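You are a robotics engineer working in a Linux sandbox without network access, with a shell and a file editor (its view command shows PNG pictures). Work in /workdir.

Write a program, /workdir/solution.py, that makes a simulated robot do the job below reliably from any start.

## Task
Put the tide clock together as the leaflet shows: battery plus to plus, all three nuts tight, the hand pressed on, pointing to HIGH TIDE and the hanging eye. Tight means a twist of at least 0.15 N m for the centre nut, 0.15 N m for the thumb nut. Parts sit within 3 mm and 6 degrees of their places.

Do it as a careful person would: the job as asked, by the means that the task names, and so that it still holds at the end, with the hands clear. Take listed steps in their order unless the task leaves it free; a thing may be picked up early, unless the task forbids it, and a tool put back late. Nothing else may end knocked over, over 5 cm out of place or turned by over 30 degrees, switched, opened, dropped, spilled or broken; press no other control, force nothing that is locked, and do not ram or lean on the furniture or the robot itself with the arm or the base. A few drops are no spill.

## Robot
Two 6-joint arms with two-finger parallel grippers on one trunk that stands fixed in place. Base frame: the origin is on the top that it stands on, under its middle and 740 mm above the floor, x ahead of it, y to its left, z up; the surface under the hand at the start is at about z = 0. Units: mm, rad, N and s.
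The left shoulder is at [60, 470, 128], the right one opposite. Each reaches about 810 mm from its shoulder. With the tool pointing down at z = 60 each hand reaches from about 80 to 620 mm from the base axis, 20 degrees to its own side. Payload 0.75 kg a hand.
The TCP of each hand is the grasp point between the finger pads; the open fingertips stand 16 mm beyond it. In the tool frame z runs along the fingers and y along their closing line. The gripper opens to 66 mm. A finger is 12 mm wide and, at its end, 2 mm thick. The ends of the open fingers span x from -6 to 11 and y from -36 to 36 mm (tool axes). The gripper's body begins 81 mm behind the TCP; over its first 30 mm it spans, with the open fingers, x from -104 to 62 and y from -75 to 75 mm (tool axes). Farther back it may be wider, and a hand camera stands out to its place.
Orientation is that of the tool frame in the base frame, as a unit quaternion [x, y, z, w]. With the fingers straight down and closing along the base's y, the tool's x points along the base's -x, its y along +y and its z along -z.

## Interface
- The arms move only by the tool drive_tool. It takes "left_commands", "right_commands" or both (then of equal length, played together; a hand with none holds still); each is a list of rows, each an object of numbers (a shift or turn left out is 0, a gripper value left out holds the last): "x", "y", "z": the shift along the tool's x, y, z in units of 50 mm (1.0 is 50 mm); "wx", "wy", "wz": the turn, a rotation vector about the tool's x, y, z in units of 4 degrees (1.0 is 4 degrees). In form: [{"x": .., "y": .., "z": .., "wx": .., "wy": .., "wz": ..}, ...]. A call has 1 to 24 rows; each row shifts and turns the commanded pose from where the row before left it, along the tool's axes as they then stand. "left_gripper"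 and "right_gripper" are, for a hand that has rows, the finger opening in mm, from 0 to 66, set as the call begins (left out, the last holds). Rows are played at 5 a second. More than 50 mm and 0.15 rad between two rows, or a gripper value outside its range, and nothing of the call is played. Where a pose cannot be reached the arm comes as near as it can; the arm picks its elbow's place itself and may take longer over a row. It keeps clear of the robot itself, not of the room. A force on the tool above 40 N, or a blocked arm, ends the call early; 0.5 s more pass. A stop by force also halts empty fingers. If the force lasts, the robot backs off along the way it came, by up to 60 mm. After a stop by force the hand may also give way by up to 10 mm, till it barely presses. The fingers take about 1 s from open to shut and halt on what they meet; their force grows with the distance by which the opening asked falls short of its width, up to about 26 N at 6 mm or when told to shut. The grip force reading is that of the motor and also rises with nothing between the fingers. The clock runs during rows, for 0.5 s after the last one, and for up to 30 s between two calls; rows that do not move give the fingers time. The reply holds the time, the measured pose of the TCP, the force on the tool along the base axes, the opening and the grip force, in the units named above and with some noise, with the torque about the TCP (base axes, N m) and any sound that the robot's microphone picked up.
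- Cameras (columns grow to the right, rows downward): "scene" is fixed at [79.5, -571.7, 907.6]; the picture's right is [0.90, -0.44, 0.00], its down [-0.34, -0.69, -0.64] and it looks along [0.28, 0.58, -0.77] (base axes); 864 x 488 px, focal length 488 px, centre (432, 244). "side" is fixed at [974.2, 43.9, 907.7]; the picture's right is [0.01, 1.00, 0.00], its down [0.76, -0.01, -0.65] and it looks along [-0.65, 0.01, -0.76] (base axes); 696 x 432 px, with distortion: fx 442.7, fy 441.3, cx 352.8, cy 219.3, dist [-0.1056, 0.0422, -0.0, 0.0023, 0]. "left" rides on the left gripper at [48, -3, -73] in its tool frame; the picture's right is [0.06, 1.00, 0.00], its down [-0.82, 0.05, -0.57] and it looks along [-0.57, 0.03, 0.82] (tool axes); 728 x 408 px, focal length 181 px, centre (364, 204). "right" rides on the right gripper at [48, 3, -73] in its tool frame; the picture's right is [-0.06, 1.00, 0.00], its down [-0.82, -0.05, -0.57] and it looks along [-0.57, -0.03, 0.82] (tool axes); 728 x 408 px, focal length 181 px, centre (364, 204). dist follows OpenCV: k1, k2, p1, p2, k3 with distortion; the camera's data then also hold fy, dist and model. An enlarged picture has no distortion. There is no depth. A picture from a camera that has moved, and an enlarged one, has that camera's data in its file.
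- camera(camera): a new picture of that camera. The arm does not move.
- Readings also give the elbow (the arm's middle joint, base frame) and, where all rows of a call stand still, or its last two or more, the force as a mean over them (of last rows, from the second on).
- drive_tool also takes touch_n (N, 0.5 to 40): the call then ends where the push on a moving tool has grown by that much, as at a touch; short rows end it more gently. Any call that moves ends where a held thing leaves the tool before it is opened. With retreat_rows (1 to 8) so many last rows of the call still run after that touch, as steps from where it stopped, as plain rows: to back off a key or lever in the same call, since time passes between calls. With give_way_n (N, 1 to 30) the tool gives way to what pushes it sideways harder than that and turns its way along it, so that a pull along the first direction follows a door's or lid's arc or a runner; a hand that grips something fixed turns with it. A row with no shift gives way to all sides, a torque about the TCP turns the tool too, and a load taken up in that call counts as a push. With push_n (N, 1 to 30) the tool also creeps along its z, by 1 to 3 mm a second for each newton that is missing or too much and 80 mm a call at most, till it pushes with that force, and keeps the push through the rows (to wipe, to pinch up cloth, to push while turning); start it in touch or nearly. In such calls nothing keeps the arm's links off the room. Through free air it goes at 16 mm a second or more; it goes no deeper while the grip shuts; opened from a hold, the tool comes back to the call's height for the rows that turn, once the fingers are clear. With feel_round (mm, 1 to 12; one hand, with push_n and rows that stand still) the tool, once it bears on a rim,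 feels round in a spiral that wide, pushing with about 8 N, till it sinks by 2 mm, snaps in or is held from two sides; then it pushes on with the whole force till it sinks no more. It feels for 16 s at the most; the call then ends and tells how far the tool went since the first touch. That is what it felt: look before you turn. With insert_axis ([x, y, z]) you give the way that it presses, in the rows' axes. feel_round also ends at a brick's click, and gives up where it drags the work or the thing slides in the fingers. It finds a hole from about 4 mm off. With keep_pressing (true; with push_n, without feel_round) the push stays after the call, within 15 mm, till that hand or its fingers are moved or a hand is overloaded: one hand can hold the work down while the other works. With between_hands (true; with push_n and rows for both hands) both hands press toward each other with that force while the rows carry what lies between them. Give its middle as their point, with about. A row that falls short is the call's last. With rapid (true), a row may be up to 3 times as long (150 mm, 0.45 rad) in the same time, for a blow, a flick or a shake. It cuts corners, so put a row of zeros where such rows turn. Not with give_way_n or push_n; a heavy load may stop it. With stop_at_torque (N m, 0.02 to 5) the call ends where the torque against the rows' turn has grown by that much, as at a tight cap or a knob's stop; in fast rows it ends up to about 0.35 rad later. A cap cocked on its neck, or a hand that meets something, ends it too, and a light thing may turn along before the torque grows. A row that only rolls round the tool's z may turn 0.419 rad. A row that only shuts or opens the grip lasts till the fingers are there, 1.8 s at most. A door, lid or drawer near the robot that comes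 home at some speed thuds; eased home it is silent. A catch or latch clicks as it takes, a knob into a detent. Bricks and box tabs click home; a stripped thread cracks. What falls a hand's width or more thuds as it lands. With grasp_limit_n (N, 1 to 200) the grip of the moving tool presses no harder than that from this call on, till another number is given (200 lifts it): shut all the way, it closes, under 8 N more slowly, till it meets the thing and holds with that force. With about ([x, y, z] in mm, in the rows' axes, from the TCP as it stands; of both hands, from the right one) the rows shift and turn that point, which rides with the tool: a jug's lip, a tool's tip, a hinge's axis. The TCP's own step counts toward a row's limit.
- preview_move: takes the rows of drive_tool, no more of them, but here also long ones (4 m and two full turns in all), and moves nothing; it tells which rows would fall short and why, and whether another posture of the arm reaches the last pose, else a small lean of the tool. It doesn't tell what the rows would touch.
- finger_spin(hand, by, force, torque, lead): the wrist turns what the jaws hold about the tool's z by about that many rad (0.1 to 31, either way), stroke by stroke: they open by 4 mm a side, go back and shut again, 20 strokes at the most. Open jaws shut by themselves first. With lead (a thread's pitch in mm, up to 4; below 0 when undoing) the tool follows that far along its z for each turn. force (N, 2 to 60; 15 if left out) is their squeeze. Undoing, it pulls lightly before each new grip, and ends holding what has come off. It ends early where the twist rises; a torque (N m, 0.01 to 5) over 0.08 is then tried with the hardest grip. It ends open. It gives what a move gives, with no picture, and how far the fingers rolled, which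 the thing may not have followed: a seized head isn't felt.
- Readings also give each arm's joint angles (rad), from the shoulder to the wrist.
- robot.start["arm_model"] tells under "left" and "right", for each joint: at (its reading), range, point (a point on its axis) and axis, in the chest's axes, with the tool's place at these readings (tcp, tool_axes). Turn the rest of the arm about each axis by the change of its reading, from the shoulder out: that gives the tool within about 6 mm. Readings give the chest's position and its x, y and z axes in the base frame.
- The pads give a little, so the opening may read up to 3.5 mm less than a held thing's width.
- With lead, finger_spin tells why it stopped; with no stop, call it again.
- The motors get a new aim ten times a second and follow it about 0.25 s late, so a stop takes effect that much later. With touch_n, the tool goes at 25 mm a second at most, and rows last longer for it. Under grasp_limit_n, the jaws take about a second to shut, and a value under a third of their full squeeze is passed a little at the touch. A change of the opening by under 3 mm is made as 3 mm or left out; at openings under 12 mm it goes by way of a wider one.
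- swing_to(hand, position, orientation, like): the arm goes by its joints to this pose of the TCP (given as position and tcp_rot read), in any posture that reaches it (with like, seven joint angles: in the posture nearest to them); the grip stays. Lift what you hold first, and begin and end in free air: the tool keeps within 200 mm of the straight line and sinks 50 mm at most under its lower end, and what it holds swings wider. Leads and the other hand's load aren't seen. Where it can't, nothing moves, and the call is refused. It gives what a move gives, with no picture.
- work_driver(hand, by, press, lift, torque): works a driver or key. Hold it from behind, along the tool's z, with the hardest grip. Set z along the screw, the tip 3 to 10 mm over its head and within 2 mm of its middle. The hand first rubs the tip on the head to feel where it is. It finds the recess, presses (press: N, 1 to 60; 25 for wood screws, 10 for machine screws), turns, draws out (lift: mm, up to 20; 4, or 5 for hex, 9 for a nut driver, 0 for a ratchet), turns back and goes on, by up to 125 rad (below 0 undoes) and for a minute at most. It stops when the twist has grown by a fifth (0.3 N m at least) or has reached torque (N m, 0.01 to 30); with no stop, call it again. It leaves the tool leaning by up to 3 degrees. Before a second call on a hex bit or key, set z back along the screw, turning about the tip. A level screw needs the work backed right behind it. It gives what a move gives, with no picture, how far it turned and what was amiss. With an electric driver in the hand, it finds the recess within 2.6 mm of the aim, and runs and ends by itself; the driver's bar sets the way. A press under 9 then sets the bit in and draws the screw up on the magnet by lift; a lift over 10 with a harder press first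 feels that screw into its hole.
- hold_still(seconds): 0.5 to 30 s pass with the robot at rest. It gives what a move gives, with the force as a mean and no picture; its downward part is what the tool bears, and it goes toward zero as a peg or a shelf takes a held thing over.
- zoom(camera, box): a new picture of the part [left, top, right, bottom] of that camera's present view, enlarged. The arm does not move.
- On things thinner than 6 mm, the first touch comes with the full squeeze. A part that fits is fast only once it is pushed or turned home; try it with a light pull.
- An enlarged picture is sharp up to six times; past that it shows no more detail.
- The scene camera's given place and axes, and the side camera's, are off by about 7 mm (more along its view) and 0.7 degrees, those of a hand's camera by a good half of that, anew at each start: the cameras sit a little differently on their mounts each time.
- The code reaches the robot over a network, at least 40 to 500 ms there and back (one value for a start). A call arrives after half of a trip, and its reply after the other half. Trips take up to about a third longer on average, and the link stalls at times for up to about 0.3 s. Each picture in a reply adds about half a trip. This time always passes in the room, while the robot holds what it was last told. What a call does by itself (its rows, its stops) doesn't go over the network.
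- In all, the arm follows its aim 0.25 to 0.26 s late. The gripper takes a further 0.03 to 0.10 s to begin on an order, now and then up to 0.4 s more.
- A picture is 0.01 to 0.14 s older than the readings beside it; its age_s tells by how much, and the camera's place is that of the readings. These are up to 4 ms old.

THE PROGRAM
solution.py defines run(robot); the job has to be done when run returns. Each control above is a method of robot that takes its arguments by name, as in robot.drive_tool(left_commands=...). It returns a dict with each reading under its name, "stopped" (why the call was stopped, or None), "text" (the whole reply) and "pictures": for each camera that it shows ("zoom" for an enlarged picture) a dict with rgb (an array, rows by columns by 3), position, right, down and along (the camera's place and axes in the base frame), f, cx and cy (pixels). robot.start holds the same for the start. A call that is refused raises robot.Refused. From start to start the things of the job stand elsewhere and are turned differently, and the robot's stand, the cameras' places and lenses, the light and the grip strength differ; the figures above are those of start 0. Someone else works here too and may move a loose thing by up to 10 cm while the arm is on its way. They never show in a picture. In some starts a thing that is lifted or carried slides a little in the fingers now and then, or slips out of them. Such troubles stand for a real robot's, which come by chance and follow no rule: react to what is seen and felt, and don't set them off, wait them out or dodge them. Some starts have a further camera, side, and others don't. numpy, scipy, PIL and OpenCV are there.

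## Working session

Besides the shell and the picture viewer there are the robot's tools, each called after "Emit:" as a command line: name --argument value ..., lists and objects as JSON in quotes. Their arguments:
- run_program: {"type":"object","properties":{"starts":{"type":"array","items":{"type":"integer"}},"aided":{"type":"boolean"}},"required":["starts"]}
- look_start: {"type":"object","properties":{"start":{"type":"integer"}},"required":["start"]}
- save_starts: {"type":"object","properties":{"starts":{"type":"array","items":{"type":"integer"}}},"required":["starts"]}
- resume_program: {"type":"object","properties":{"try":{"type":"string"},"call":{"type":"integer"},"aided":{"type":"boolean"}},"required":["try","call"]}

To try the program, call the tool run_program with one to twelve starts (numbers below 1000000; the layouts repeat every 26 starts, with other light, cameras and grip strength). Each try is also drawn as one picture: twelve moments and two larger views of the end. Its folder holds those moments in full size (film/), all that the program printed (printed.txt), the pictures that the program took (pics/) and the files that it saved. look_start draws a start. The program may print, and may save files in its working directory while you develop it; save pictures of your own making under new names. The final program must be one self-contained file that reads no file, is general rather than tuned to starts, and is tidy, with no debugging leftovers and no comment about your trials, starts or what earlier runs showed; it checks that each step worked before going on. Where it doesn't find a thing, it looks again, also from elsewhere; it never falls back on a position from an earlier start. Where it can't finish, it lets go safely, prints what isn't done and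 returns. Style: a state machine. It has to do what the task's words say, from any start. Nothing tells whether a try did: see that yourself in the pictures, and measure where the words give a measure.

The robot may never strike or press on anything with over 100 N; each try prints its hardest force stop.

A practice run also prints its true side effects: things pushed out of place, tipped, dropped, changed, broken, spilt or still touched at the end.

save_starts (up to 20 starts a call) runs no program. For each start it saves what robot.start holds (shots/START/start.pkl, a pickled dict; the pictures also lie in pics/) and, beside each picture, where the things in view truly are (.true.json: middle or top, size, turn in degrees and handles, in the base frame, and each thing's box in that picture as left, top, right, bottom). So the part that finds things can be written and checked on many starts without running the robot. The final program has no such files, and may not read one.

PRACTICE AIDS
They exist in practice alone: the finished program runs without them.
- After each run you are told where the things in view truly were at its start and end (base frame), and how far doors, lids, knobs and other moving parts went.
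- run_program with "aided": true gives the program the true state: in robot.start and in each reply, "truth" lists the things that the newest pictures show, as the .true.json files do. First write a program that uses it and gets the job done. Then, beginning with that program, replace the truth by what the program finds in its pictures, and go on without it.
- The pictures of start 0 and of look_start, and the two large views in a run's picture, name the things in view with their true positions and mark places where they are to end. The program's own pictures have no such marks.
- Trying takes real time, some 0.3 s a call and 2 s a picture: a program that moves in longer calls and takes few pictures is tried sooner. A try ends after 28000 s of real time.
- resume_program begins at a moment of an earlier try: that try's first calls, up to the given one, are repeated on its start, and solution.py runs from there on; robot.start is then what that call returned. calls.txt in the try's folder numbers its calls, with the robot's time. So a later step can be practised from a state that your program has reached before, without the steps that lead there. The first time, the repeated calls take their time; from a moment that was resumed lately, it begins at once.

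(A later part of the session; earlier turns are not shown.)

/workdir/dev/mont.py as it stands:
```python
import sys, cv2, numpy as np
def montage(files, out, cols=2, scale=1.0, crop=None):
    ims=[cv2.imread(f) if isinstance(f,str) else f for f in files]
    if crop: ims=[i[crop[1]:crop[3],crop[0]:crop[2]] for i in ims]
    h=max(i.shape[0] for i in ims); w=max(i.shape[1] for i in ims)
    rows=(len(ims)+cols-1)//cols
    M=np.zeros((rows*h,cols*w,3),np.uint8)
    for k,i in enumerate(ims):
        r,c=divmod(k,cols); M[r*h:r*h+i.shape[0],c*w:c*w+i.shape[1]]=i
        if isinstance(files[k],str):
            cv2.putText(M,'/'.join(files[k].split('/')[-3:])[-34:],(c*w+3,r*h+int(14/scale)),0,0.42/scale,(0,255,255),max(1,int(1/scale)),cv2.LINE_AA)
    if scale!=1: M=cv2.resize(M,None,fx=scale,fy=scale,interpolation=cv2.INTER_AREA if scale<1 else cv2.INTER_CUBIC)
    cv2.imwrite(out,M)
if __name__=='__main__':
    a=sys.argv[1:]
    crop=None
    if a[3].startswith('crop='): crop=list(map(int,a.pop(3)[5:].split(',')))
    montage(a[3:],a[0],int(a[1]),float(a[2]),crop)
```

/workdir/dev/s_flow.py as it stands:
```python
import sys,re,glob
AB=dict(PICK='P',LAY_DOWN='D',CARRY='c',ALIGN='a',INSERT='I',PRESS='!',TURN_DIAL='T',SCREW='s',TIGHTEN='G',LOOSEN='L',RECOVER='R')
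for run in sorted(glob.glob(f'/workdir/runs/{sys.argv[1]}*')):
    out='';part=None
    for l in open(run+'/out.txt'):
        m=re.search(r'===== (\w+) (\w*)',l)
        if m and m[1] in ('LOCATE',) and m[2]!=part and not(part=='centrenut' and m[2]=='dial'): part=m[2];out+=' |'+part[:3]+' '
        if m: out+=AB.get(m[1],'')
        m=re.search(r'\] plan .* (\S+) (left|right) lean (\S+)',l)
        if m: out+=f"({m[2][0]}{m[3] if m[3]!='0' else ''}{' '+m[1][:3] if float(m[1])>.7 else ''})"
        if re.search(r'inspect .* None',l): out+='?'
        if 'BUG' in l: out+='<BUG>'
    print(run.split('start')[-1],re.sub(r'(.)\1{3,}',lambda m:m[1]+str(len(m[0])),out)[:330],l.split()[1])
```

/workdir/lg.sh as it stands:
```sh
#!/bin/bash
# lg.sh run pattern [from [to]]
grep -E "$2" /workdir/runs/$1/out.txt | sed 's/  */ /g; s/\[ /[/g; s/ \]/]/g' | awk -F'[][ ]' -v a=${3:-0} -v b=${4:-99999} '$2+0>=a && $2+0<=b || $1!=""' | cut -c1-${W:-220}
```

Emit:
run_program --starts '[78,79,80,81,82,83,84,85,86,87,88,89]' --aided true

```text
start 78: the program ran to its end; ended at 2478 s after 615 calls; force stops 0; side effects: none; picture: runs/028_start78/film.png
truly, at the start (base frame, mm): tide clock back middle [344.0, 102.0, 35.0], turned -88.0 degrees; clock movement middle [254.0, 509.0, 30.0], turned -166.0 degrees; tide dial middle [385.0, 340.0, 26.0], turned -90.0 degrees; porthole rim middle [360.0, -149.0, 27.0], turned -180.0 degrees; battery middle [348.0, 264.0, 15.0], turned 18.0 degrees; centre nut middle [357.0, -56.0, 14.0], turned 81.0 degrees; clock hand middle [527.0, 487.0, 6.0], turned -89.0 degrees; thumb nut middle [182.0, -159.0, 7.0], turned -150.0 degrees; thumb nut middle [198.0, -306.0, 15.0], turned 95.0 degrees; movement board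 middle [335.0, 360.0, 10.0], turned -90.0 degrees; porthole board middle [323.0, -188.0, 4.0], turned -93.0 degrees; tide clock leaflet middle [593.0, 115.0, 133.0], turned -86.0 degrees; toy piano key C5 middle [832.0, -399.0, 119.0], slid to -0.0 (shut 0.0, open 8.0)
truly, at the end (base frame, mm): tide clock back middle [344.0, 102.0, 35.0], turned -88.0 degrees; clock movement middle [346.0, 102.0, 43.0], turned -88.0 degrees; tide dial middle [337.0, 101.0, 44.0], turned -87.0 degrees; porthole rim middle [360.0, -149.0, 27.0], turned -180.0 degrees; battery middle [308.0, 100.0, 29.0], turned -87.0 degrees; centre nut middle [337.0, 101.0, 62.0], turned -118.0 degrees; clock hand middle [527.0, 487.0, 6.0], turned -89.0 degrees; thumb nut middle [182.0, -159.0, 7.0], turned -150.0 degrees; thumb nut middle [198.0, -306.0, 15.0], turned 95.0 degrees; tide clock leaflet middle [593.0, 115.0, 133.0], turned -86.0 degrees; movement board middle [335.0, 360.0, 10.0], turned -90.0 degrees; porthole board middle [323.0, -188.0, 4.0], turned -93.0 degrees
truly, parts that move: toy piano key C5 slides from 0 (shut) to 8 (open) mm: -0 at the start, -0 to -0 on the way, -0 at the end; radio tuning knob turns from 0 (shut) to 270 (open) degrees: 0 at the start, 0 to 0 on the way, 0 at the end; toy piano key D5 slides from 0 (shut) to 8 (open) mm: -0 at the start, -0 to -0 on the way, -0 at the end; toy piano key C5 sharp slides from 0 (shut) to 8 (open) mm: -0 at the start, -0 to -0 on the way, -0 at the end; toy piano key E5 slides from 0 (shut) to 8 (open) mm: -0 at the start, -0 to -0 on the way, -0 at the end; toy piano key D5 sharp slides from 0 (shut) to 8 (open) mm: -0 at the start, -0 to -0 on the way, -0 at the end; toy piano key F5 slides from 0 (shut) to 8 (open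) mm: -0 at the start, -0 to -0 on the way, -0 at the end
ALIGN: injected drop battery
ALIGN: injected drop centre nut
LOCATE: the centre nut isn't to be seen
PLAN_PICK: neither hand can get at the centre nut
LOCATE: the left arm was stopped: out of reach
PLAN_PICK: neither hand can get at the centre nut
PLAN_PICK: neither hand can get at the centre nut
calls 615 t 2478 LOCATE_BACK centre nut

start 79: the program ran to its end; ended at 2878 s after 663 calls; force stops 0; side effects: none; picture: runs/028_start79/film.png
truly, at the start (base frame, mm): tide clock back middle [265.0, 37.0, 35.0], turned -91.0 degrees; clock movement middle [318.0, 473.0, 31.0], turned -133.0 degrees; tide dial middle [343.0, 306.0, 26.0], turned -92.0 degrees; porthole rim middle [325.0, -165.0, 27.0], turned 146.0 degrees; battery middle [114.0, 243.0, 7.0], turned -57.0 degrees; centre nut middle [41.0, -72.0, 6.0], turned -162.0 degrees; clock hand middle [344.0, 195.0, 14.0], turned 97.0 degrees; thumb nut middle [90.0, -157.0, 7.0], turned -13.0 degrees; thumb nut middle [159.0, -167.0, 15.0], turned -91.0 degrees; porthole board middle [285.0, -210.0, 4.0], turned -90.0 degrees; tide clock leaflet middle [550.0, 50.0, 133.0], turned -90.0 degrees; movement board middle [294.0, 328.0, 10.0], turned -92.0 degrees
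truly, at the end (base frame, mm): tide clock back middle [264.0, 37.0, 35.0], turned -91.0 degrees; clock movement middle [266.0, 36.0, 43.0], turned -91.0 degrees; tide dial middle [256.0, 36.0, 44.0], turned -91.0 degrees; porthole rim middle [325.0, -165.0, 27.0], turned 146.0 degrees; battery middle [228.0, 37.0, 29.0], turned -91.0 degrees; centre nut middle [257.0, 36.0, 62.0], turned 161.0 degrees; clock hand middle [344.0, 195.0, 14.0], turned 97.0 degrees; thumb nut middle [90.0, -157.0, 7.0], turned -13.0 degrees; thumb nut middle [159.0, -167.0, 15.0], turned -91.0 degrees; tide clock leaflet middle [550.0, 50.0, 133.0], turned -90.0 degrees; porthole board middle [285.0, -210.0, 4.0], turned -90.0 degrees; movement board middle [294.0, 328.0, 10.0], turned -92.0 degrees
ALIGN: injected drop battery
ALIGN: injected drop centre nut
PLAN_PICK: neither hand can get at the centre nut
PLAN_PICK: neither hand can get at the centre nut
PLAN_PICK: neither hand can get at the centre nut
PLAN_PICK: neither hand can get at the centre nut
PLAN_PICK: neither hand can get at the centre nut
calls 663 t 2877 LOCATE_BACK centre nut

start 80: the program ran to its end; ended at 3001 s after 1129 calls; force stops 0; side effects: none; picture: runs/028_start80/film.png
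truly, at the start (base frame, mm): tide clock back middle [305.0, 100.0, 35.0], turned -90.0 degrees; clock movement middle [279.0, 454.0, 33.0], turned 38.0 degrees; tide dial middle [394.0, 346.0, 26.0], turned -91.0 degrees; porthole rim middle [300.0, -214.0, 27.0], turned -12.0 degrees; battery middle [321.0, 263.0, 15.0], turned 41.0 degrees; centre nut middle [300.0, -39.0, 14.0], turned -64.0 degrees; clock hand middle [459.0, 414.0, 14.0], turned -63.0 degrees; thumb nut middle [532.0, -161.0, 7.0], turned -109.0 degrees; thumb nut middle [476.0, -155.0, 9.0], turned -35.0 degrees; movement board middle [345.0, 367.0, 10.0], turned -91.0 degrees; porthole board middle [335.0, -160.0, 4.0], turned -90.0 degrees
truly, at the end (base frame, mm): tide clock back middle [303.0, 99.0, 35.0], turned -90.0 degrees; clock movement middle [305.0, 99.0, 43.0], turned -90.0 degrees; tide dial middle [296.0, 99.0, 43.0], turned -89.0 degrees; porthole rim middle [296.0, 99.0, 37.0], turned -90.0 degrees; battery middle [267.0, 99.0, 29.0], turned -90.0 degrees; centre nut middle [296.0, 99.0, 54.0], turned 78.0 degrees; clock hand middle [308.0, 99.0, 67.0], turned -90.0 degrees; thumb nut middle [296.0, 30.0, 69.0], turned -114.0 degrees; thumb nut middle [171.0, 230.0, 7.0], turned -174.0 degrees; movement board middle [345.0, 367.0, 10.0], turned -91.0 degrees; porthole board middle [335.0, -160.0, 4.0], turned -90.0 degrees
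truly, parts that move: toy piano key C5 sharp slides from 0 (shut) to 8 (open) mm: -0 at the start, -0 to -0 on the way, -0 at the end; toy piano key C5 slides from 0 (shut) to 8 (open) mm: -0 at the start, -0 to -0 on the way, -0 at the end; toy piano key D5 sharp slides from 0 (shut) to 8 (open) mm: -0 at the start, -0 to -0 on the way, -0 at the end; toy piano key D5 slides from 0 (shut) to 8 (open) mm: -0 at the start, -0 to -0 on the way, -0 at the end
ALIGN: injected drop movement
ALIGN: injected drop thumb nut
ALIGN: the left hand met something
ALIGN: the left hand met something
PICK: the fingers missed the thumb nut
ALIGN: the left hand met something
calls 1129 t 3001 CHECK thumb nut

start 81: the program ran to its end; ended at 2267 s after 929 calls; force stops 0; side effects: none; picture: runs/028_start81/film.png
truly, at the start (base frame, mm): tide clock back middle [337.0, 134.0, 35.0], turned -96.0 degrees; clock movement middle [348.0, 537.0, 31.0], turned -27.0 degrees; tide dial middle [386.0, 370.0, 26.0], turned -90.0 degrees; porthole rim middle [352.0, -218.0, 27.0], turned 2.0 degrees; battery middle [196.0, 308.0, 13.0], turned -168.0 degrees; centre nut middle [318.0, 8.0, 6.0], turned -72.0 degrees; clock hand middle [253.0, 504.0, 14.0], turned 97.0 degrees; thumb nut middle [181.0, -161.0, 10.0], turned 48.0 degrees; thumb nut middle [557.0, -147.0, 7.0], turned -78.0 degrees; movement board middle [336.0, 390.0, 10.0], turned -90.0 degrees; porthole board middle [321.0, -173.0, 4.0], turned -88.0 degrees
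truly, at the end (base frame, mm): tide clock back middle [337.0, 134.0, 35.0], turned -95.0 degrees; clock movement middle [339.0, 133.0, 43.0], turned -95.0 degrees; tide dial middle [330.0, 134.0, 43.0], turned -94.0 degrees; porthole rim middle [329.0, 134.0, 37.0], turned 85.0 degrees; battery middle [301.0, 137.0, 29.0], turned -95.0 degrees; centre nut middle [330.0, 134.0, 54.0], turned 71.0 degrees; clock hand middle [342.0, 133.0, 67.0], turned -95.0 degrees; thumb nut middle [336.0, 203.0, 63.0], turned 128.0 degrees; thumb nut middle [323.0, 66.0, 62.0], turned 35.0 degrees; movement board middle [336.0, 390.0, 10.0], turned -90.0 degrees; porthole board middle [321.0, -173.0, 4.0], turned -88.0 degrees
truly, parts that move: toy piano key C5 sharp slides from 0 (shut) to 8 (open) mm: -0 at the start, -0 to -0 on the way, -0 at the end; toy piano key C5 slides from 0 (shut) to 8 (open) mm: -0 at the start, -0 to -0 on the way, -0 at the end; toy piano key D5 sharp slides from 0 (shut) to 8 (open) mm: -0 at the start, -0 to -0 on the way, -0 at the end; toy piano key D5 slides from 0 (shut) to 8 (open) mm: -0 at the start, -0 to -0 on the way, -0 at the end
CARRY: the left arm was stopped: stopped in row 8 (left hand): the held thing left the tool; the 
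LOCATE_BACK: the left arm was stopped: stopped in row 11 (left hand): the held thing left the tool; the
PICK: the left arm was stopped: stopped in row 8 (left hand): the held thing left the tool; the 
ALIGN: injected drop thumb nut
The tide clock is put together.
calls 929 t 2267 END None

start 82: the program ran to its end; ended at 387 s after 140 calls; force stops 0; side effects: none; picture: runs/028_start82/film.png
truly, at the start (base frame, mm): tide clock back middle [305.0, 100.0, 35.0], turned -90.0 degrees; clock movement middle [250.0, 478.0, 33.0], turned -122.0 degrees; tide dial middle [385.0, 340.0, 26.0], turned -90.0 degrees; porthole rim middle [338.0, -205.0, 27.0], turned 25.0 degrees; battery middle [321.0, 257.0, 15.0], turned 150.0 degrees; centre nut middle [327.0, -26.0, 10.0], turned -18.0 degrees; clock hand middle [397.0, 482.0, 14.0], turned -80.0 degrees; thumb nut middle [465.0, 38.0, 7.0], turned 34.0 degrees; thumb nut middle [55.0, -108.0, 7.0], turned -140.0 degrees; movement board middle [335.0, 360.0, 10.0], turned -90.0 degrees; porthole board middle [298.0, -165.0, 4.0], turned -93.0 degrees; toy piano key C5 middle [832.0, -399.0, 119.0], slid to -0.0 (shut 0.0, open 8.0)
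truly, at the end (base frame, mm): tide clock back middle [305.0, 100.0, 35.0], turned -90.0 degrees; clock movement middle [250.0, 478.0, 33.0], turned -122.0 degrees; tide dial middle [385.0, 340.0, 26.0], turned -90.0 degrees; porthole rim middle [338.0, -205.0, 27.0], turned 25.0 degrees; battery middle [50.0, 19.0, 7.0], turned -67.0 degrees; centre nut middle [327.0, -26.0, 10.0], turned -18.0 degrees; clock hand middle [397.0, 482.0, 14.0], turned -80.0 degrees; thumb nut middle [465.0, 38.0, 7.0], turned 34.0 degrees; thumb nut middle [55.0, -108.0, 7.0], turned -140.0 degrees; porthole board middle [298.0, -165.0, 4.0], turned -93.0 degrees; movement board middle [335.0, 360.0, 10.0], turned -90.0 degrees; tide clock leaflet middle [595.0, 75.0, 133.0], turned -90.0 degrees
truly, parts that move: toy piano key C5 slides from 0 (shut) to 8 (open) mm: -0 at the start, -0 to -0 on the way, -0 at the end
CARRY: the left arm was stopped: stopped in row 23 (left hand): the held thing left the tool; the
LOCATE: no camera can get a view of [51. 19.  8.]
PLAN_PICK: neither hand can get at the battery
LOCATE: no camera can get a view of [51. 19.  7.]
LOCATE: no camera can get a view of [51. 19.  7.]
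LOCATE: no camera can get a view of [51. 19.  7.]
calls 140 t 387 LOCATE_BACK battery

start 83: the program ran to its end; ended at 1970 s after 730 calls; force stops 0; side effects: clock dog1 is still touched; picture: runs/028_start83/film.png
truly, at the start (base frame, mm): tide clock back middle [305.0, 100.0, 35.0], turned -90.0 degrees; clock movement middle [296.0, 450.0, 33.0], turned -140.0 degrees; tide dial middle [385.0, 340.0, 26.0], turned -90.0 degrees; porthole rim middle [382.0, -120.0, 27.0], turned 40.0 degrees; battery middle [304.0, 236.0, 15.0], turned 95.0 degrees; centre nut middle [183.0, -53.0, 10.0], turned 88.0 degrees; clock hand middle [500.0, 416.0, 6.0], turned 177.0 degrees; thumb nut middle [448.0, 26.0, 7.0], turned -176.0 degrees; thumb nut middle [224.0, -277.0, 15.0], turned -178.0 degrees; movement board middle [335.0, 360.0, 10.0], turned -90.0 degrees; porthole board middle [330.0, -151.0, 4.0], turned -84.0 degrees; tide clock leaflet middle [600.0, 118.0, 133.0], turned -89.0 degrees
truly, at the end (base frame, mm): tide clock back middle [304.0, 100.0, 35.0], turned -90.0 degrees; clock movement middle [305.0, 100.0, 43.0], turned -90.0 degrees; tide dial middle [296.0, 100.0, 43.0], turned -91.0 degrees; porthole rim middle [297.0, 100.0, 37.0], turned -91.0 degrees; battery middle [267.0, 100.0, 29.0], turned -90.0 degrees; centre nut middle [296.0, 100.0, 54.0], turned -69.0 degrees; clock hand middle [308.0, 100.0, 67.0], turned -90.0 degrees; thumb nut middle [296.0, 31.0, 69.0], turned -3.0 degrees; thumb nut middle [296.0, 30.0, 127.0], turned 28.0 degrees; porthole board middle [330.0, -151.0, 4.0], turned -84.0 degrees; tide clock leaflet middle [600.0, 118.0, 133.0], turned -89.0 degrees; movement board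 middle [335.0, 360.0, 10.0], turned -90.0 degrees
PICK: the fingers missed the centre nut
ALIGN: injected drop hand
ALIGN: injected drop thumb nut
ALIGN: the left hand met something
ALIGN: the left hand met something
ALIGN: the left hand met something
ALIGN: the left hand met something
ALIGN: the left hand met something
calls 730 t 1970 LAY_DOWN thumb nut

start 84: the program ran to its end; ended at 2362 s after 855 calls; force stops 0; side effects: clock dog1 is still touched; picture: runs/028_start84/film.png
truly, at the start (base frame, mm): tide clock back middle [305.0, 100.0, 35.0], turned -90.0 degrees; clock movement middle [202.0, 471.0, 30.0], turned 124.0 degrees; tide dial middle [395.0, 350.0, 26.0], turned -92.0 degrees; porthole rim middle [371.0, -189.0, 27.0], turned 99.0 degrees; battery middle [111.0, 294.0, 7.0], turned -96.0 degrees; centre nut middle [143.0, -36.0, 6.0], turned -39.0 degrees; clock hand middle [381.0, 501.0, 14.0], turned -56.0 degrees; thumb nut middle [149.0, -105.0, 7.0], turned -52.0 degrees; thumb nut middle [458.0, -31.0, 15.0], turned 32.0 degrees; movement board middle [346.0, 372.0, 10.0], turned -92.0 degrees; porthole board middle [351.0, -148.0, 4.0], turned -91.0 degrees; tide clock leaflet middle [599.0, 118.0, 133.0], turned -89.0 degrees
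truly, at the end (base frame, mm): tide clock back middle [301.0, 101.0, 35.0], turned -92.0 degrees; clock movement middle [302.0, 101.0, 43.0], turned -92.0 degrees; tide dial middle [293.0, 101.0, 43.0], turned -92.0 degrees; porthole rim middle [293.0, 101.0, 37.0], turned 88.0 degrees; battery middle [264.0, 103.0, 29.0], turned -92.0 degrees; centre nut middle [293.0, 101.0, 54.0], turned 140.0 degrees; clock hand middle [305.0, 101.0, 67.0], turned -91.0 degrees; thumb nut middle [291.0, 33.0, 69.0], turned 125.0 degrees; thumb nut middle [290.0, 33.0, 128.0], turned -152.0 degrees; porthole board middle [351.0, -148.0, 4.0], turned -91.0 degrees; tide clock leaflet middle [599.0, 118.0, 133.0], turned -89.0 degrees; movement board middle [346.0, 372.0, 10.0], turned -92.0 degrees
ALIGN: injected drop movement
ALIGN: injected drop thumb nut
ALIGN: the left hand met something
ALIGN: the left hand met something
ALIGN: the left hand met something
ALIGN: the left hand met something
ALIGN: the left hand met something
calls 855 t 2361 LOCATE_BACK thumb nut

start 85: the program ran to its end; ended at 2344 s after 871 calls; force stops 0; side effects: none; picture: runs/028_start85/film.png
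truly, at the start (base frame, mm): tide clock back middle [320.0, 95.0, 35.0], turned -92.0 degrees; clock movement middle [288.0, 516.0, 29.0], turned -95.0 degrees; tide dial middle [385.0, 340.0, 26.0], turned -90.0 degrees; porthole rim middle [350.0, -131.0, 27.0], turned -164.0 degrees; battery middle [224.0, 370.0, 15.0], turned -54.0 degrees; centre nut middle [286.0, -29.0, 14.0], turned -46.0 degrees; clock hand middle [272.0, 394.0, 14.0], turned -179.0 degrees; thumb nut middle [188.0, -301.0, 11.0], turned -66.0 degrees; thumb nut middle [171.0, -146.0, 15.0], turned 114.0 degrees; movement board middle [335.0, 360.0, 10.0], turned -90.0 degrees; porthole board middle [301.0, -155.0, 4.0], turned -88.0 degrees; toy piano key C5 middle [832.0, -399.0, 119.0], slid to -0.0 (shut 0.0, open 8.0)
truly, at the end (base frame, mm): tide clock back middle [318.0, 96.0, 35.0], turned -92.0 degrees; clock movement middle [319.0, 96.0, 43.0], turned -92.0 degrees; tide dial middle [310.0, 96.0, 43.0], turned -93.0 degrees; porthole rim middle [311.0, 96.0, 37.0], turned -92.0 degrees; battery middle [281.0, 97.0, 29.0], turned -92.0 degrees; centre nut middle [310.0, 96.0, 54.0], turned 113.0 degrees; clock hand middle [322.0, 96.0, 67.0], turned -91.0 degrees; thumb nut middle [312.0, 165.0, 63.0], turned 19.0 degrees; thumb nut middle [308.0, 27.0, 62.0], turned -144.0 degrees; movement board middle [335.0, 360.0, 10.0], turned -90.0 degrees; porthole board middle [301.0, -155.0, 4.0], turned -88.0 degrees
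truly, parts that move: toy piano key C5 slides from 0 (shut) to 8 (open) mm: -0 at the start, -0 to -0 on the way, -0 at the end
PICK: the right arm was stopped: stopped in row 6 (right hand): the held thing left the tool; th
PICK: the right arm was stopped: stopped in row 9 (right hand): the held thing left the tool; th
ALIGN: injected drop thumb nut
The tide clock is put together.
calls 871 t 2343 END None

start 86: the program ran to its end; ended at 3191 s after 698 calls; force stops 0; side effects: none; picture: runs/028_start86/film.png
truly, at the start (base frame, mm): tide clock back middle [311.0, 78.0, 35.0], turned -86.0 degrees; clock movement middle [331.0, 473.0, 33.0], turned 180.0 degrees; tide dial middle [385.0, 340.0, 26.0], turned -90.0 degrees; porthole rim middle [347.0, -204.0, 27.0], turned -81.0 degrees; battery middle [206.0, 328.0, 15.0], turned -59.0 degrees; centre nut middle [144.0, 4.0, 6.0], turned -38.0 degrees; clock hand middle [325.0, 571.0, 6.0], turned -86.0 degrees; thumb nut middle [218.0, -118.0, 15.0], turned 122.0 degrees; thumb nut middle [150.0, -147.0, 7.0], turned -162.0 degrees; movement board middle [335.0, 360.0, 10.0], turned -90.0 degrees; porthole board middle [331.0, -168.0, 4.0], turned -91.0 degrees; toy piano key C5 middle [832.0, -399.0, 119.0], slid to -0.0 (shut 0.0, open 8.0)
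truly, at the end (base frame, mm): tide clock back middle [311.0, 79.0, 35.0], turned -86.0 degrees; clock movement middle [312.0, 78.0, 43.0], turned -86.0 degrees; tide dial middle [303.0, 77.0, 44.0], turned -86.0 degrees; porthole rim middle [347.0, -204.0, 27.0], turned -81.0 degrees; battery middle [274.0, 76.0, 30.0], turned -86.0 degrees; centre nut middle [303.0, 78.0, 62.0], turned 135.0 degrees; clock hand middle [325.0, 571.0, 6.0], turned -86.0 degrees; thumb nut middle [218.0, -118.0, 15.0], turned 122.0 degrees; thumb nut middle [150.0, -147.0, 7.0], turned -162.0 degrees; tide clock leaflet middle [600.0, 100.0, 133.0], turned -90.0 degrees; porthole board middle [331.0, -168.0, 4.0], turned -91.0 degrees; movement board middle [335.0, 360.0, 10.0], turned -90.0 degrees
truly, parts that move: toy piano key C5 slides from 0 (shut) to 8 (open) mm: -0 at the start, -0 to -0 on the way, -0 at the end; toy piano key D5 slides from 0 (shut) to 8 (open) mm: -0 at the start, -0 to -0 on the way, -0 at the end; toy piano key C5 sharp slides from 0 (shut) to 8 (open) mm: -0 at the start, -0 to -0 on the way, -0 at the end; toy piano key E5 slides from 0 (shut) to 8 (open) mm: -0 at the start, -0 to -0 on the way, -0 at the end; toy piano key D5 sharp slides from 0 (shut) to 8 (open) mm: -0 at the start, -0 to -0 on the way, -0 at the end; toy piano key F5 slides from 0 (shut) to 8 (open) mm: -0 at the start, -0 to -0 on the way, -0 at the end
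ALIGN: injected drop centre nut
PLAN_PICK: neither hand can get at the centre nut
PLAN_PICK: neither hand can get at the centre nut
PLAN_PICK: neither hand can get at the centre nut
PLAN_PICK: neither hand can get at the centre nut
calls 698 t 3191 CHECK centre nut

start 87: the program ran to its end; ended at 1575 s after 562 calls; force stops 0; side effects: none; picture: runs/028_start87/film.png
truly, at the start (base frame, mm): tide clock back middle [316.0, 37.0, 35.0], turned -91.0 degrees; clock movement middle [331.0, 512.0, 29.0], turned -138.0 degrees; tide dial middle [356.0, 331.0, 26.0], turned -85.0 degrees; porthole rim middle [379.0, -201.0, 27.0], turned -88.0 degrees; battery middle [216.0, 327.0, 15.0], turned 4.0 degrees; centre nut middle [305.0, -77.0, 14.0], turned -15.0 degrees; clock hand middle [290.0, 419.0, 14.0], turned 128.0 degrees; thumb nut middle [237.0, -213.0, 15.0], turned -30.0 degrees; thumb nut middle [56.0, -174.0, 7.0], turned 17.0 degrees; movement board middle [305.0, 346.0, 10.0], turned -85.0 degrees; porthole board middle [334.0, -202.0, 4.0], turned -88.0 degrees; toy piano key C5 middle [832.0, -449.0, 119.0], slid to -0.0 (shut 0.0, open 8.0)
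truly, at the end (base frame, mm): tide clock back middle [313.0, 38.0, 35.0], turned -92.0 degrees; clock movement middle [314.0, 38.0, 43.0], turned -93.0 degrees; tide dial middle [305.0, 38.0, 43.0], turned -92.0 degrees; porthole rim middle [379.0, -201.0, 27.0], turned -88.0 degrees; battery middle [276.0, 39.0, 29.0], turned -92.0 degrees; centre nut middle [305.0, 38.0, 54.0], turned 149.0 degrees; clock hand middle [374.0, -19.0, 4.0], turned 134.0 degrees; thumb nut middle [237.0, -213.0, 15.0], turned -30.0 degrees; thumb nut middle [56.0, -174.0, 7.0], turned 17.0 degrees; porthole board middle [334.0, -202.0, 4.0], turned -88.0 degrees; tide clock leaflet middle [597.0, 33.0, 133.0], turned -91.0 degrees; movement board middle [305.0, 346.0, 10.0], turned -85.0 degrees
truly, parts that move: toy piano key C5 slides from 0 (shut) to 8 (open) mm: -0 at the start, -0 to -0 on the way, -0 at the end
PICK: the fingers missed the battery
PICK: the left arm was stopped: stopped in row 6 (left hand): the held thing left the tool; the 
ALIGN: injected drop hand
PICK: the right hand met something
PICK: the right hand met something
PICK: the right hand met something
PICK: the right hand met something
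PICK: the right hand met something
calls 562 t 1575 LOCATE_BACK hand

start 88: the program ran to its end; ended at 3300 s after 1020 calls; force stops 0; side effects: none; picture: runs/028_start88/film.png
truly, at the start (base frame, mm): tide clock back middle [346.0, 96.0, 35.0], turned -94.0 degrees; clock movement middle [376.0, 575.0, 25.0], turned 12.0 degrees; tide dial middle [385.0, 340.0, 26.0], turned -90.0 degrees; porthole rim middle [383.0, -158.0, 27.0], turned -92.0 degrees; battery middle [140.0, -10.0, 7.0], turned -78.0 degrees; centre nut middle [288.0, -80.0, 14.0], turned -174.0 degrees; clock hand middle [211.0, 549.0, 6.0], turned -11.0 degrees; thumb nut middle [196.0, -236.0, 10.0], turned 118.0 degrees; thumb nut middle [197.0, -168.0, 9.0], turned 70.0 degrees; movement board middle [335.0, 360.0, 10.0], turned -90.0 degrees; porthole board middle [338.0, -157.0, 4.0], turned -92.0 degrees; tide clock leaflet middle [600.0, 100.0, 133.0], turned -90.0 degrees
truly, at the end (base frame, mm): tide clock back middle [342.0, 95.0, 35.0], turned -96.0 degrees; clock movement middle [343.0, 95.0, 43.0], turned -96.0 degrees; tide dial middle [334.0, 96.0, 43.0], turned -97.0 degrees; porthole rim middle [334.0, 97.0, 37.0], turned -96.0 degrees; battery middle [305.0, 99.0, 29.0], turned -96.0 degrees; centre nut middle [334.0, 96.0, 54.0], turned -140.0 degrees; clock hand middle [346.0, 95.0, 67.0], turned -95.0 degrees; thumb nut middle [327.0, 28.0, 62.0], turned 87.0 degrees; thumb nut middle [371.0, 83.0, 52.0], turned 118.0 degrees; movement board middle [335.0, 360.0, 10.0], turned -90.0 degrees; porthole board middle [338.0, -157.0, 4.0], turned -92.0 degrees
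truly, parts that move: radio tuning knob turns from 0 (shut) to 270 (open) degrees: 0 at the start, 0 to 0 on the way, 0 at the end; toy piano key C5 sharp slides from 0 (shut) to 8 (open) mm: -0 at the start, -0 to -0 on the way, -0 at the end; toy piano key D5 slides from 0 (shut) to 8 (open) mm: -0 at the start, -0 to -0 on the way, -0 at the end; toy piano key D5 sharp slides from 0 (shut) to 8 (open) mm: -0 at the start, -0 to -0 on the way, -0 at the end; toy piano key E5 slides from 0 (shut) to 8 (open) mm: -0 at the start, -0 to -0 on the way, -0 at the end; toy piano key F5 slides from 0 (shut) to 8 (open) mm: -0 at the start, -0 to -0 on the way, -0 at the end; toy piano key G5 slides from 0 (shut) to 8 (open) mm: -0 at the start, -0 to -0 on the way, -0 at the end; toy piano key F5 sharp slides from 0 (shut) to 8 (open) mm: -0 at the start, -0 to -0 on the way, -0 at the end
ALIGN: injected drop movement
ALIGN: injected drop centre nut
ALIGN: injected drop thumb nut
PLAN_PICK: neither hand can get at the thumb nut
LOCATE: the thumb nut isn't to be seen
LOCATE: the thumb nut isn't to be seen
calls 1020 t 3300 RECOVER thumb nut

start 89: the program ran to its end; ended at 1934 s after 488 calls; force stops 0; side effects: none; picture: runs/028_start89/film.png
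truly, at the start (base frame, mm): tide clock back middle [311.0, 92.0, 35.0], turned -93.0 degrees; clock movement middle [249.0, 451.0, 33.0], turned 82.0 degrees; tide dial middle [388.0, 348.0, 26.0], turned -91.0 degrees; porthole rim middle [371.0, -135.0, 27.0], turned 52.0 degrees; battery middle [376.0, 267.0, 15.0], turned 156.0 degrees; centre nut middle [173.0, 0.0, 6.0], turned 141.0 degrees; clock hand middle [413.0, 445.0, 14.0], turned -177.0 degrees; thumb nut middle [194.0, -127.0, 9.0], turned -49.0 degrees; thumb nut middle [212.0, -271.0, 15.0], turned -25.0 degrees; movement board middle [338.0, 369.0, 10.0], turned -91.0 degrees; porthole board middle [335.0, -160.0, 4.0], turned -90.0 degrees; tide clock leaflet middle [593.0, 112.0, 133.0], turned -91.0 degrees; toy piano key C5 middle [832.0, -399.0, 119.0], slid to -0.0 (shut 0.0, open 8.0)
truly, at the end (base frame, mm): tide clock back middle [311.0, 93.0, 35.0], turned -93.0 degrees; clock movement middle [313.0, 92.0, 43.0], turned -93.0 degrees; tide dial middle [304.0, 93.0, 44.0], turned -93.0 degrees; porthole rim middle [371.0, -135.0, 27.0], turned 52.0 degrees; battery middle [274.0, 95.0, 29.0], turned -93.0 degrees; centre nut middle [304.0, 93.0, 62.0], turned -51.0 degrees; clock hand middle [413.0, 445.0, 14.0], turned -177.0 degrees; thumb nut middle [194.0, -127.0, 9.0], turned -49.0 degrees; thumb nut middle [212.0, -271.0, 15.0], turned -25.0 degrees; tide clock leaflet middle [593.0, 112.0, 133.0], turned -91.0 degrees; porthole board middle [335.0, -160.0, 4.0], turned -90.0 degrees; lid board middle [580.0, -50.0, -254.0], turned -90.0 degrees; movement board middle [338.0, 369.0, 10.0], turned -91.0 degrees
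truly, parts that move: toy piano key C5 slides from 0 (shut) to 8 (open) mm: -0 at the start, -0 to -0 on the way, -0 at the end
ALIGN: injected drop centre nut
PLAN_PICK: neither hand can get at the centre nut
LOCATE: the centre nut isn't to be seen
PLAN_PICK: neither hand can get at the centre nut
PLAN_PICK: neither hand can get at the centre nut
PLAN_PICK: neither hand can get at the centre nut
calls 488 t 1934 LOCATE_BACK centre nut
```

```bash
cd /workdir; python3 dev/s_flow.py 028; for s in 78 79 86 89; do grep -h "inspect centre" runs/028_start$s/out.txt | grep -v None | tail -3 | cut -c1-150; done; W=150 ./lg.sh 028_start87 'inspect hand|TROUBLE|plan|glance|descend' 440 490 | head -20;  W=150 ./lg.sh 028_start88 'inspect thumb|TROUBLE|plan|cand thumb' 790 900 | head -20; W=150 ./lg.sh 028_start82 'inspect|TROUBLE|plan|cand bat' 80 140 | head -20
```

```text
78  |bat (l)PcaR! |mov (l)PcaI |dia (l)PcaI |cen (r)PD(l)PcaR?(l 13.)P?13R?10R??(l 7.3)P(l 7.1)P(l 6.3)P(l 6.7)P(l 6.6)P??R(l 8.6)P(l 6.5)P(l 6.7)P???R?4(l 12.)P(l 8.6)PR 2478]
79  |bat (l)PcaR(l)PcaI |mov (l)PcaI |dia (l)PcaI |cen (r-10 1.6)PD(l)PcaR??R?(l 6.4)P(l 7.3)P(l 6.6)P(l 7.1)P?11(l 6.6)P(l 6.7)P?12(l 12.)P(l 13.)P?4R???R??R???(r 13.)PR 2877]
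80  |bat (l)PcaI |mov (l)PcaR(l)PcaI |dia (l)PcaI |cen (l)PcaIs8GsG |han (l)PcaI |rim (r-10 2.0)PcaI |thu (r-10 1.6)PD(l)PcaR?7(r-10 2.2)PD(l)PcaIcaIcaIcaIcaIcaID(l)PcaRcaRcaIcD(l)PR?(l)PcaRcaIcaIcaIcD(l)PcaIcaIcaIcD(l)PcaIcaIcaIcaIcaIcD 3001]
81  |bat (l 1.1)PcaI |mov (l)PcR?(l 3.0)PD(l)PcaI |dia (l)PcaI |cen (l)PcaIs6TsGsG |han (l)PcaI |rim (r)PD(l)PcaIR(l)PR(l)PcaI |thu (r-20 2.2)PD(l)PcaR?(l 1.0)PcaIs6GsG(r 1.1)PD(l)PcaIs6GsG 2260]
82  |bat (l 0.9)PcR??R?R4 387]
83  |bat (l 0.7)PcaI |mov (l)PcaI |dia (l)PcaI |cen (r-10 2.0)PD(l)PR?(l)PcaIs9G |han (l 1.5)PcaR(l)PcaI |rim (r 1.5)PcaI |thu (l10 1.7)PD(l)PcaR??(r 6.0)P?7(r)PD(l)PcaRcaRcaIcD(l)PcaRcaRcaRD 1970]
84  |bat (l)P?(l)PcaI |mov (l-32 3.8)PcaR(l)PcaI |dia (l)PcaI |cen (l)PcaIs6TssG |han (l)PcaI |rim (r10 2.0)PcaI |thu (l 1.6)PcaR?(r10 1.6)PD(l)PcaRcaIcaIcaIcaRcaID(l)PcaRcaIcaIcD(l)PcaRcaIcaIcaIcaIcaID(l)PcaIcaR 2361]
85  |bat (l)PcaI |mov (l)PcaI |dia (l)PcaI |cen (l)PcaIs7GTsG |han (l)PcaIcaI |rim (r 1.3)PR(r 1.3)PR(r 1.4)PcaI |thu (r)PD(l)PcaIs7GsG(r-32 3.6)PD(l 0.8)PcaR?(l)PcaIs6GsG 2336]
86  |bat (l)PcaI |mov (l)P?(l)PcaI |dia (l)PcaI |cen (l)PcaR??(l 12.)P(l 6.6)P?5(l 12.)P?6(l 6.6)PR??R??R?11(l 13.)P?6(l 13.)P(l 17.)P?9R?10 3191]
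87  |bat (l 1.0)PR(l 1.1)PcaI |mov (l)PR(l)PcaI |dia (l)PcaI |cen (r)PD(l)PcaIs7GsG |han (l)PcaR?(r 22.)PR(r 23.)PR(r 24.)PR(r 26.)PR(r 26.)PR 1575]
88  |bat (l)PcaI |mov (l)PcaR(l)PcaI |dia (l)PcaI |cen (r)PD(l)PcaR?(l)PcaIs9G |han (l-20 3.2)PcaI |rim (r20 2.2)PcaI |thu (r 0.9)PD(l)PcaR?7(r 1.7)PD(l)PcaIs7GsGsG?6(l 13.)PR??(l 7.4)P?11R?11R 3300]
89  |bat (l 1.2)PcaI |mov (l)PcaI |dia (l)PcaI |cen (l)PcaR?R?13R???R?6R?4R 1934]
[596 2391] inspect centre nut [486.48 136.56  24.86   7.75  71.66] marks [0.72] [[337, 101, 62, -118]]
[604 2418] inspect centre nut [510.02 122.98  27.44 177.62 107.34] marks [0.69 0.65] [[337, 101, 62, -118]]
[612 2469] inspect centre nut [ 514.91  121.27   11.42 -170.27  106.88] marks [0.74] [[337, 101, 62, -118]]
[627 2714] inspect centre nut [ 470.43  108.86   10.96 -175.31  106.72] marks [0.76] [[257, 36, 62, 161]]
[657 2851] inspect centre nut [452.89 -26.98  14.06   0.1   71.62] marks [0.76] [[257, 36, 62, 161]]
[663 2877] inspect centre nut [474.96 -44.8   18.35 176.83 106.76] marks [0.8] [[257, 36, 62, 161]]
[526 2360] inspect centre nut [509.01 313.83  54.33 -86.68  91.7 ] marks [0.76] [[303, 78, 62, 135]]
[611 2755] inspect centre nut [530.79 211.78  34.74  -1.71  51.23] marks [0.65 0.46] [[303, 78, 62, 135]]
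[698 3191] inspect centre nut [527.09  15.86  22.69 -81.63  42.76] marks [0.62 0.62] [[303, 78, 62, 135]]
[403 1414] inspect centre nut [497.14 218.37   9.85  -4.92  80.23] marks [0.57 0.56] [[304, 93, 62, -51]]
[450 1716] inspect centre nut [514.72 191.68  41.    44.63  53.73] marks [0.59 0.54] [[304, 93, 62, -51]]
[488 1934] inspect centre nut [469.86  25.12  16.81  -3.46  63.56] marks [0.7] [[304, 93, 62, -51]]
[442 1204] load hand 0.97 change [-0.19 -1.22 0.29 -0.75 -0.18 0.49] vs plan [-0.96 -0.16 -1.7 -0.57 0.14 -0.69] w 13.0
[445 1215] load hand 0.85 change [0.2 -0.01 0.33 -0.27 -0.26 0.06] vs plan [-0.85 -0.24 -2.02 -0.84 0.41 -0.75] w 13.0
[449 1223] TROUBLE injected drop hand
[459 1252] inspect hand None marks [0.22] [[387, -36, 6, 117]]
[467 1293] inspect hand [364.09 -46.3 11.84 172.25 179.37] marks [0.71] [[387, -36, 6, 117]]
[467 1293] plan hand relay 22.65 right lean 0 30 [131.19 -29.16 10.25 -134.1 112.81]
[469 1306] glance hand True 0.92 237 [-0.06 -0.02 0.17 -0.13 -0.15 -0.2]
[471 1311] descend right [-3.61 -3.08 2.9 0.69 -0.14 -0.08] F [-0.3 1.4 1.3]
[472 1314] descend right [1.62 -0. -4.89 -0.31 -0.02 0.08] F [-1.9 -4. 6.1]
[473 1318] descend right [5.59 2.9 -6.45 -0.49 0.77 0.06] F [-0.3 -2.4 15.]
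[473 1318] TROUBLE the right hand met something
[487 1353] inspect hand [362.03 -42.85 10.75 141.74 179.47] marks [0.74] [[385, -32, 6, 121]]
[487 1353] plan hand relay 23.95 right lean 0 30 [131.18 -29.16 10.24 -134.33 112.7]
[489 1365] glance hand True 0.9 233 [-0.3 0.01 -1.03 -0.06 -0.13 -0.24]
[792 2147] inspect thumb nut [330.34 35.65 55.72 -131.57 0.] marks [0.57] [[327, 28, 62, 87], [371, 83, 52, 118]] off [-0.24 -0.72 -0.86 0. 0. -6.88] 
[796 2177] inspect thumb nut None marks [0.33] [[327, 28, 62, 87], [371, 83, 52, 118]]
[798 2205] cand thumb nut [(0.38, [377.0, 163.0, 34.0]), (0.37, [415.0, 105.0, 33.0]), (0.33, [227.0, -16.0, 14.0])]
[802 2215] inspect thumb nut None marks [0.36] [[327, 28, 62, 87], [371, 83, 52, 118]]
[806 2245] inspect thumb nut None marks [0.51] [[327, 28, 62, 87], [371, 83, 52, 118]]
[811 2281] inspect thumb nut None marks [0.24] [[327, 28, 62, 87], [371, 83, 52, 118]]
[814 2312] cand thumb nut [(0.68, [225.0, -31.0, 31.0]), (0.66, [224.0, -69.0, 50.0]), (0.39, [513.0, 176.0, 54.0])]
[819 2328] inspect thumb nut None marks [0.23] [[327, 28, 62, 87], [371, 83, 52, 118]]
[823 2354] inspect thumb nut None marks [0.14] [[327, 28, 62, 87], [371, 83, 52, 118]]
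[829 2390] inspect thumb nut [497.23 192.09 58.9 4.37 73.75] marks [0.57] [[327, 28, 62, 87], [371, 83, 52, 118]]
[829 2390] plan thumb nut relay 13.31 left lean 0 38.94 [414.48 452. 18.38 -179.69 73.75]
[837 2433] inspect thumb nut [533.42 224.2 29.77 161.11 107.31] marks [0.74] [[327, 28, 62, 87], [371, 83, 52, 118]]
[837 2433] TROUBLE neither hand can get at the thumb nut
[846 2482] inspect thumb nut None marks [0.36] [[327, 28, 62, 87], [371, 83, 52, 118]]
[848 2506] cand thumb nut [(0.68, [435.0, 235.0, 32.0]), (0.67, [455.0, 338.0, 13.0]), (0.63, [455.0, 301.0, 31.0])]
[852 2516] inspect thumb nut None marks [0.36] [[327, 28, 62, 87], [371, 83, 52, 118]]
[856 2545] inspect thumb nut [464.89 308.6 19.12 -174.46 107.37] marks [0.76] [[327, 28, 62, 87], [371, 83, 52, 118]]
[856 2545] plan thumb nut relay 7.47 left lean 0 38.94 [455.98 596. 2.72 -175.49 27.37]
[862 2562] inspect thumb nut None marks [0.34] [[327, 28, 62, 87], [371, 83, 52, 118]]
[864 2585] cand thumb nut [(0.67, [451.0, 303.0, 29.0]), (0.66, [452.0, 409.0, 12.0]), (0.65, [449.0, 274.0, 49.0])]
[87 220] load battery 0.78 change [-0.8 0.14 0.08 -0.23 -0.83 0.02] vs plan [0.24 0.02 -2.57 0.19 0.73 -0.21] w 12.6
[88 227] TROUBLE the left arm was stopped: stopped in row 23 (left hand): the held thing left the tool; the commanded pose is now the measured one
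[97 241] inspect back [298.5 101.16 0.4 0.24 0.] marks [0.86] [[305, 100, 35, -90]]
[101 251] inspect battery None marks [0.17] [[50, 19, 7, -67]]
[103 261] cand battery [(0.36, [69.0, 33.0, 30.0])]
[109 275] inspect battery None marks [0.45] [[50, 19, 7, -67]]
[112 296] cand battery [(0.59, [51.0, 19.0, 8.0]), (0.4, [63.0, 31.0, 30.0])]
[112 296] TROUBLE no camera can get a view of [51. 19. 8.]
[116 302] inspect back [298.34 101.34 0.4 0.17 0.] marks [0.83] [[305, 100, 35, -90]]
[120 311] inspect battery None marks [0.07] [[50, 19, 7, -67]]
[122 322] cand battery [(0.6, [64.0, 31.0, 30.0]), (0.29, [81.0, 38.0, 50.0])]
[127 335] inspect battery [51.28 19.06 7.37 -66.54 90.] marks [0.61] [[50, 19, 7, -67]]
[127 335] TROUBLE neither hand can get at the battery
[132 367] inspect back [298.19 101.14 0.7 0.23 0.] marks [0.84] [[305, 100, 35, -90]]
[132 367] TROUBLE no camera can get a view of [51. 19. 7.]
[136 377] inspect back [298.4 101.25 0.53 0.19 0.] marks [0.86] [[305, 100, 35, -90]]
[136 377] TROUBLE no camera can get a view of [51. 19. 7.]
[140 387] inspect back [298.41 101.19 0.23 0.22 0.] marks [0.86] [[305, 100, 35, -90]]
[140 387] TROUBLE no camera can get a view of [51. 19. 7.]
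```

```bash
cd /workdir; python3 dev/mont.py tmp/m.png 3 0.85 runs/028_start78/o/0612* runs/028_start86/o/0526* runs/028_start86/o/0698* runs/028_start88/o/0829* runs/028_start88/o/0796* runs/028_start88/o/0792* runs/028_start87/o/0469* runs/028_start82/o/0127* runs/028_start82/v/0112*; W=150 ./lg.sh 028_start88 'inspect thumb|TROUBLE|plan|cand thumb' 540 660 | head -20
```

```text
[547 1393] load thumb nut 0.84 change [-0.23 -0.48 -0.31 -0.63 -0.55 -0.] vs plan [0.73 -0.08 -0.49 -0.17 -0.7 0.14] w 21.3
[550 1402] load thumb nut 0.83 change [-0.28 0.24 0.44 0.47 0.5 0.] vs plan [0.87 -0.1 -0.92 -0.15 -0.01 0.13] w 21.3
[554 1408] TROUBLE injected drop thumb nut
[565 1437] inspect thumb nut None marks [0.39] [[196, -236, 10, 118], [374, 84, 52, 120]]
[568 1471] cand thumb nut [(0.46, [425.0, 101.0, 18.0]), (0.41, [308.0, -4.0, 12.0]), (0.37, [379.0, 164.0, 34.0])]
[572 1483] inspect thumb nut None marks [0.41] [[196, -236, 10, 118], [374, 84, 52, 120]]
[577 1520] inspect thumb nut None marks [0.2] [[196, -236, 10, 118], [374, 84, 52, 120]]
[582 1554] inspect thumb nut None marks [0.36] [[196, -236, 10, 118], [374, 84, 52, 120]]
[584 1584] cand thumb nut [(0.65, [225.0, -53.0, 12.0]), (0.65, [229.0, -86.0, 50.0]), (0.64, [225.0, -31.0, 11.0])]
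[589 1600] inspect thumb nut None marks [0.1] [[196, -236, 10, 118], [374, 84, 52, 120]]
[593 1630] inspect thumb nut None marks [0.08] [[196, -236, 10, 118], [374, 84, 52, 120]]
[597 1659] inspect thumb nut None marks [0.16] [[196, -236, 10, 118], [374, 84, 52, 120]]
[601 1690] inspect thumb nut [208.76 -229.59 5.16 174.49 38.43] marks [0.63] [[196, -236, 10, 118], [374, 84, 52, 120]]
[601 1690] plan thumb nut relay 1.74 right lean 0 38.94 [114. 68. 0. 90. 0.]
[625 1760] inspect thumb nut [115.65 66.35 0.04 52.7 0.] marks [0.69] [[113, 62, 7, 36], [374, 84, 52, 120]]
[625 1760] plan thumb nut direct 0.14 left lean 0 38.94 [335.68 36.28 56.5 71.95 0.]
[636 1792] load thumb nut 0.81 change [0.84 -0.6 0.51 -0.49 -0.82 0.] vs plan [0.16 -0.21 -1.28 -0.68 0.23 -0.1] w 21.3
[639 1801] load thumb nut 0.85 change [-0.03 -0.01 -0.02 0.06 -0. -0.01] vs plan [0.11 -0.21 -1.26 -0.64 0.27 -0.09] w 21.3
[643 1808] load thumb nut 0.9 change [-0.33 -0.31 -0.47 -0.5 0.63 -0.02] vs plan [-0.06 -0.19 -0.8 -0.55 -0.52 -0.07] w 21.3
[650 1826] load thumb nut 0.9 change [0.34 0.38 0.57 0.66 -0.58 0.] vs plan [0.16 -0.2 -1.34 -0.5 0.36 -0.07] w 21.3
```

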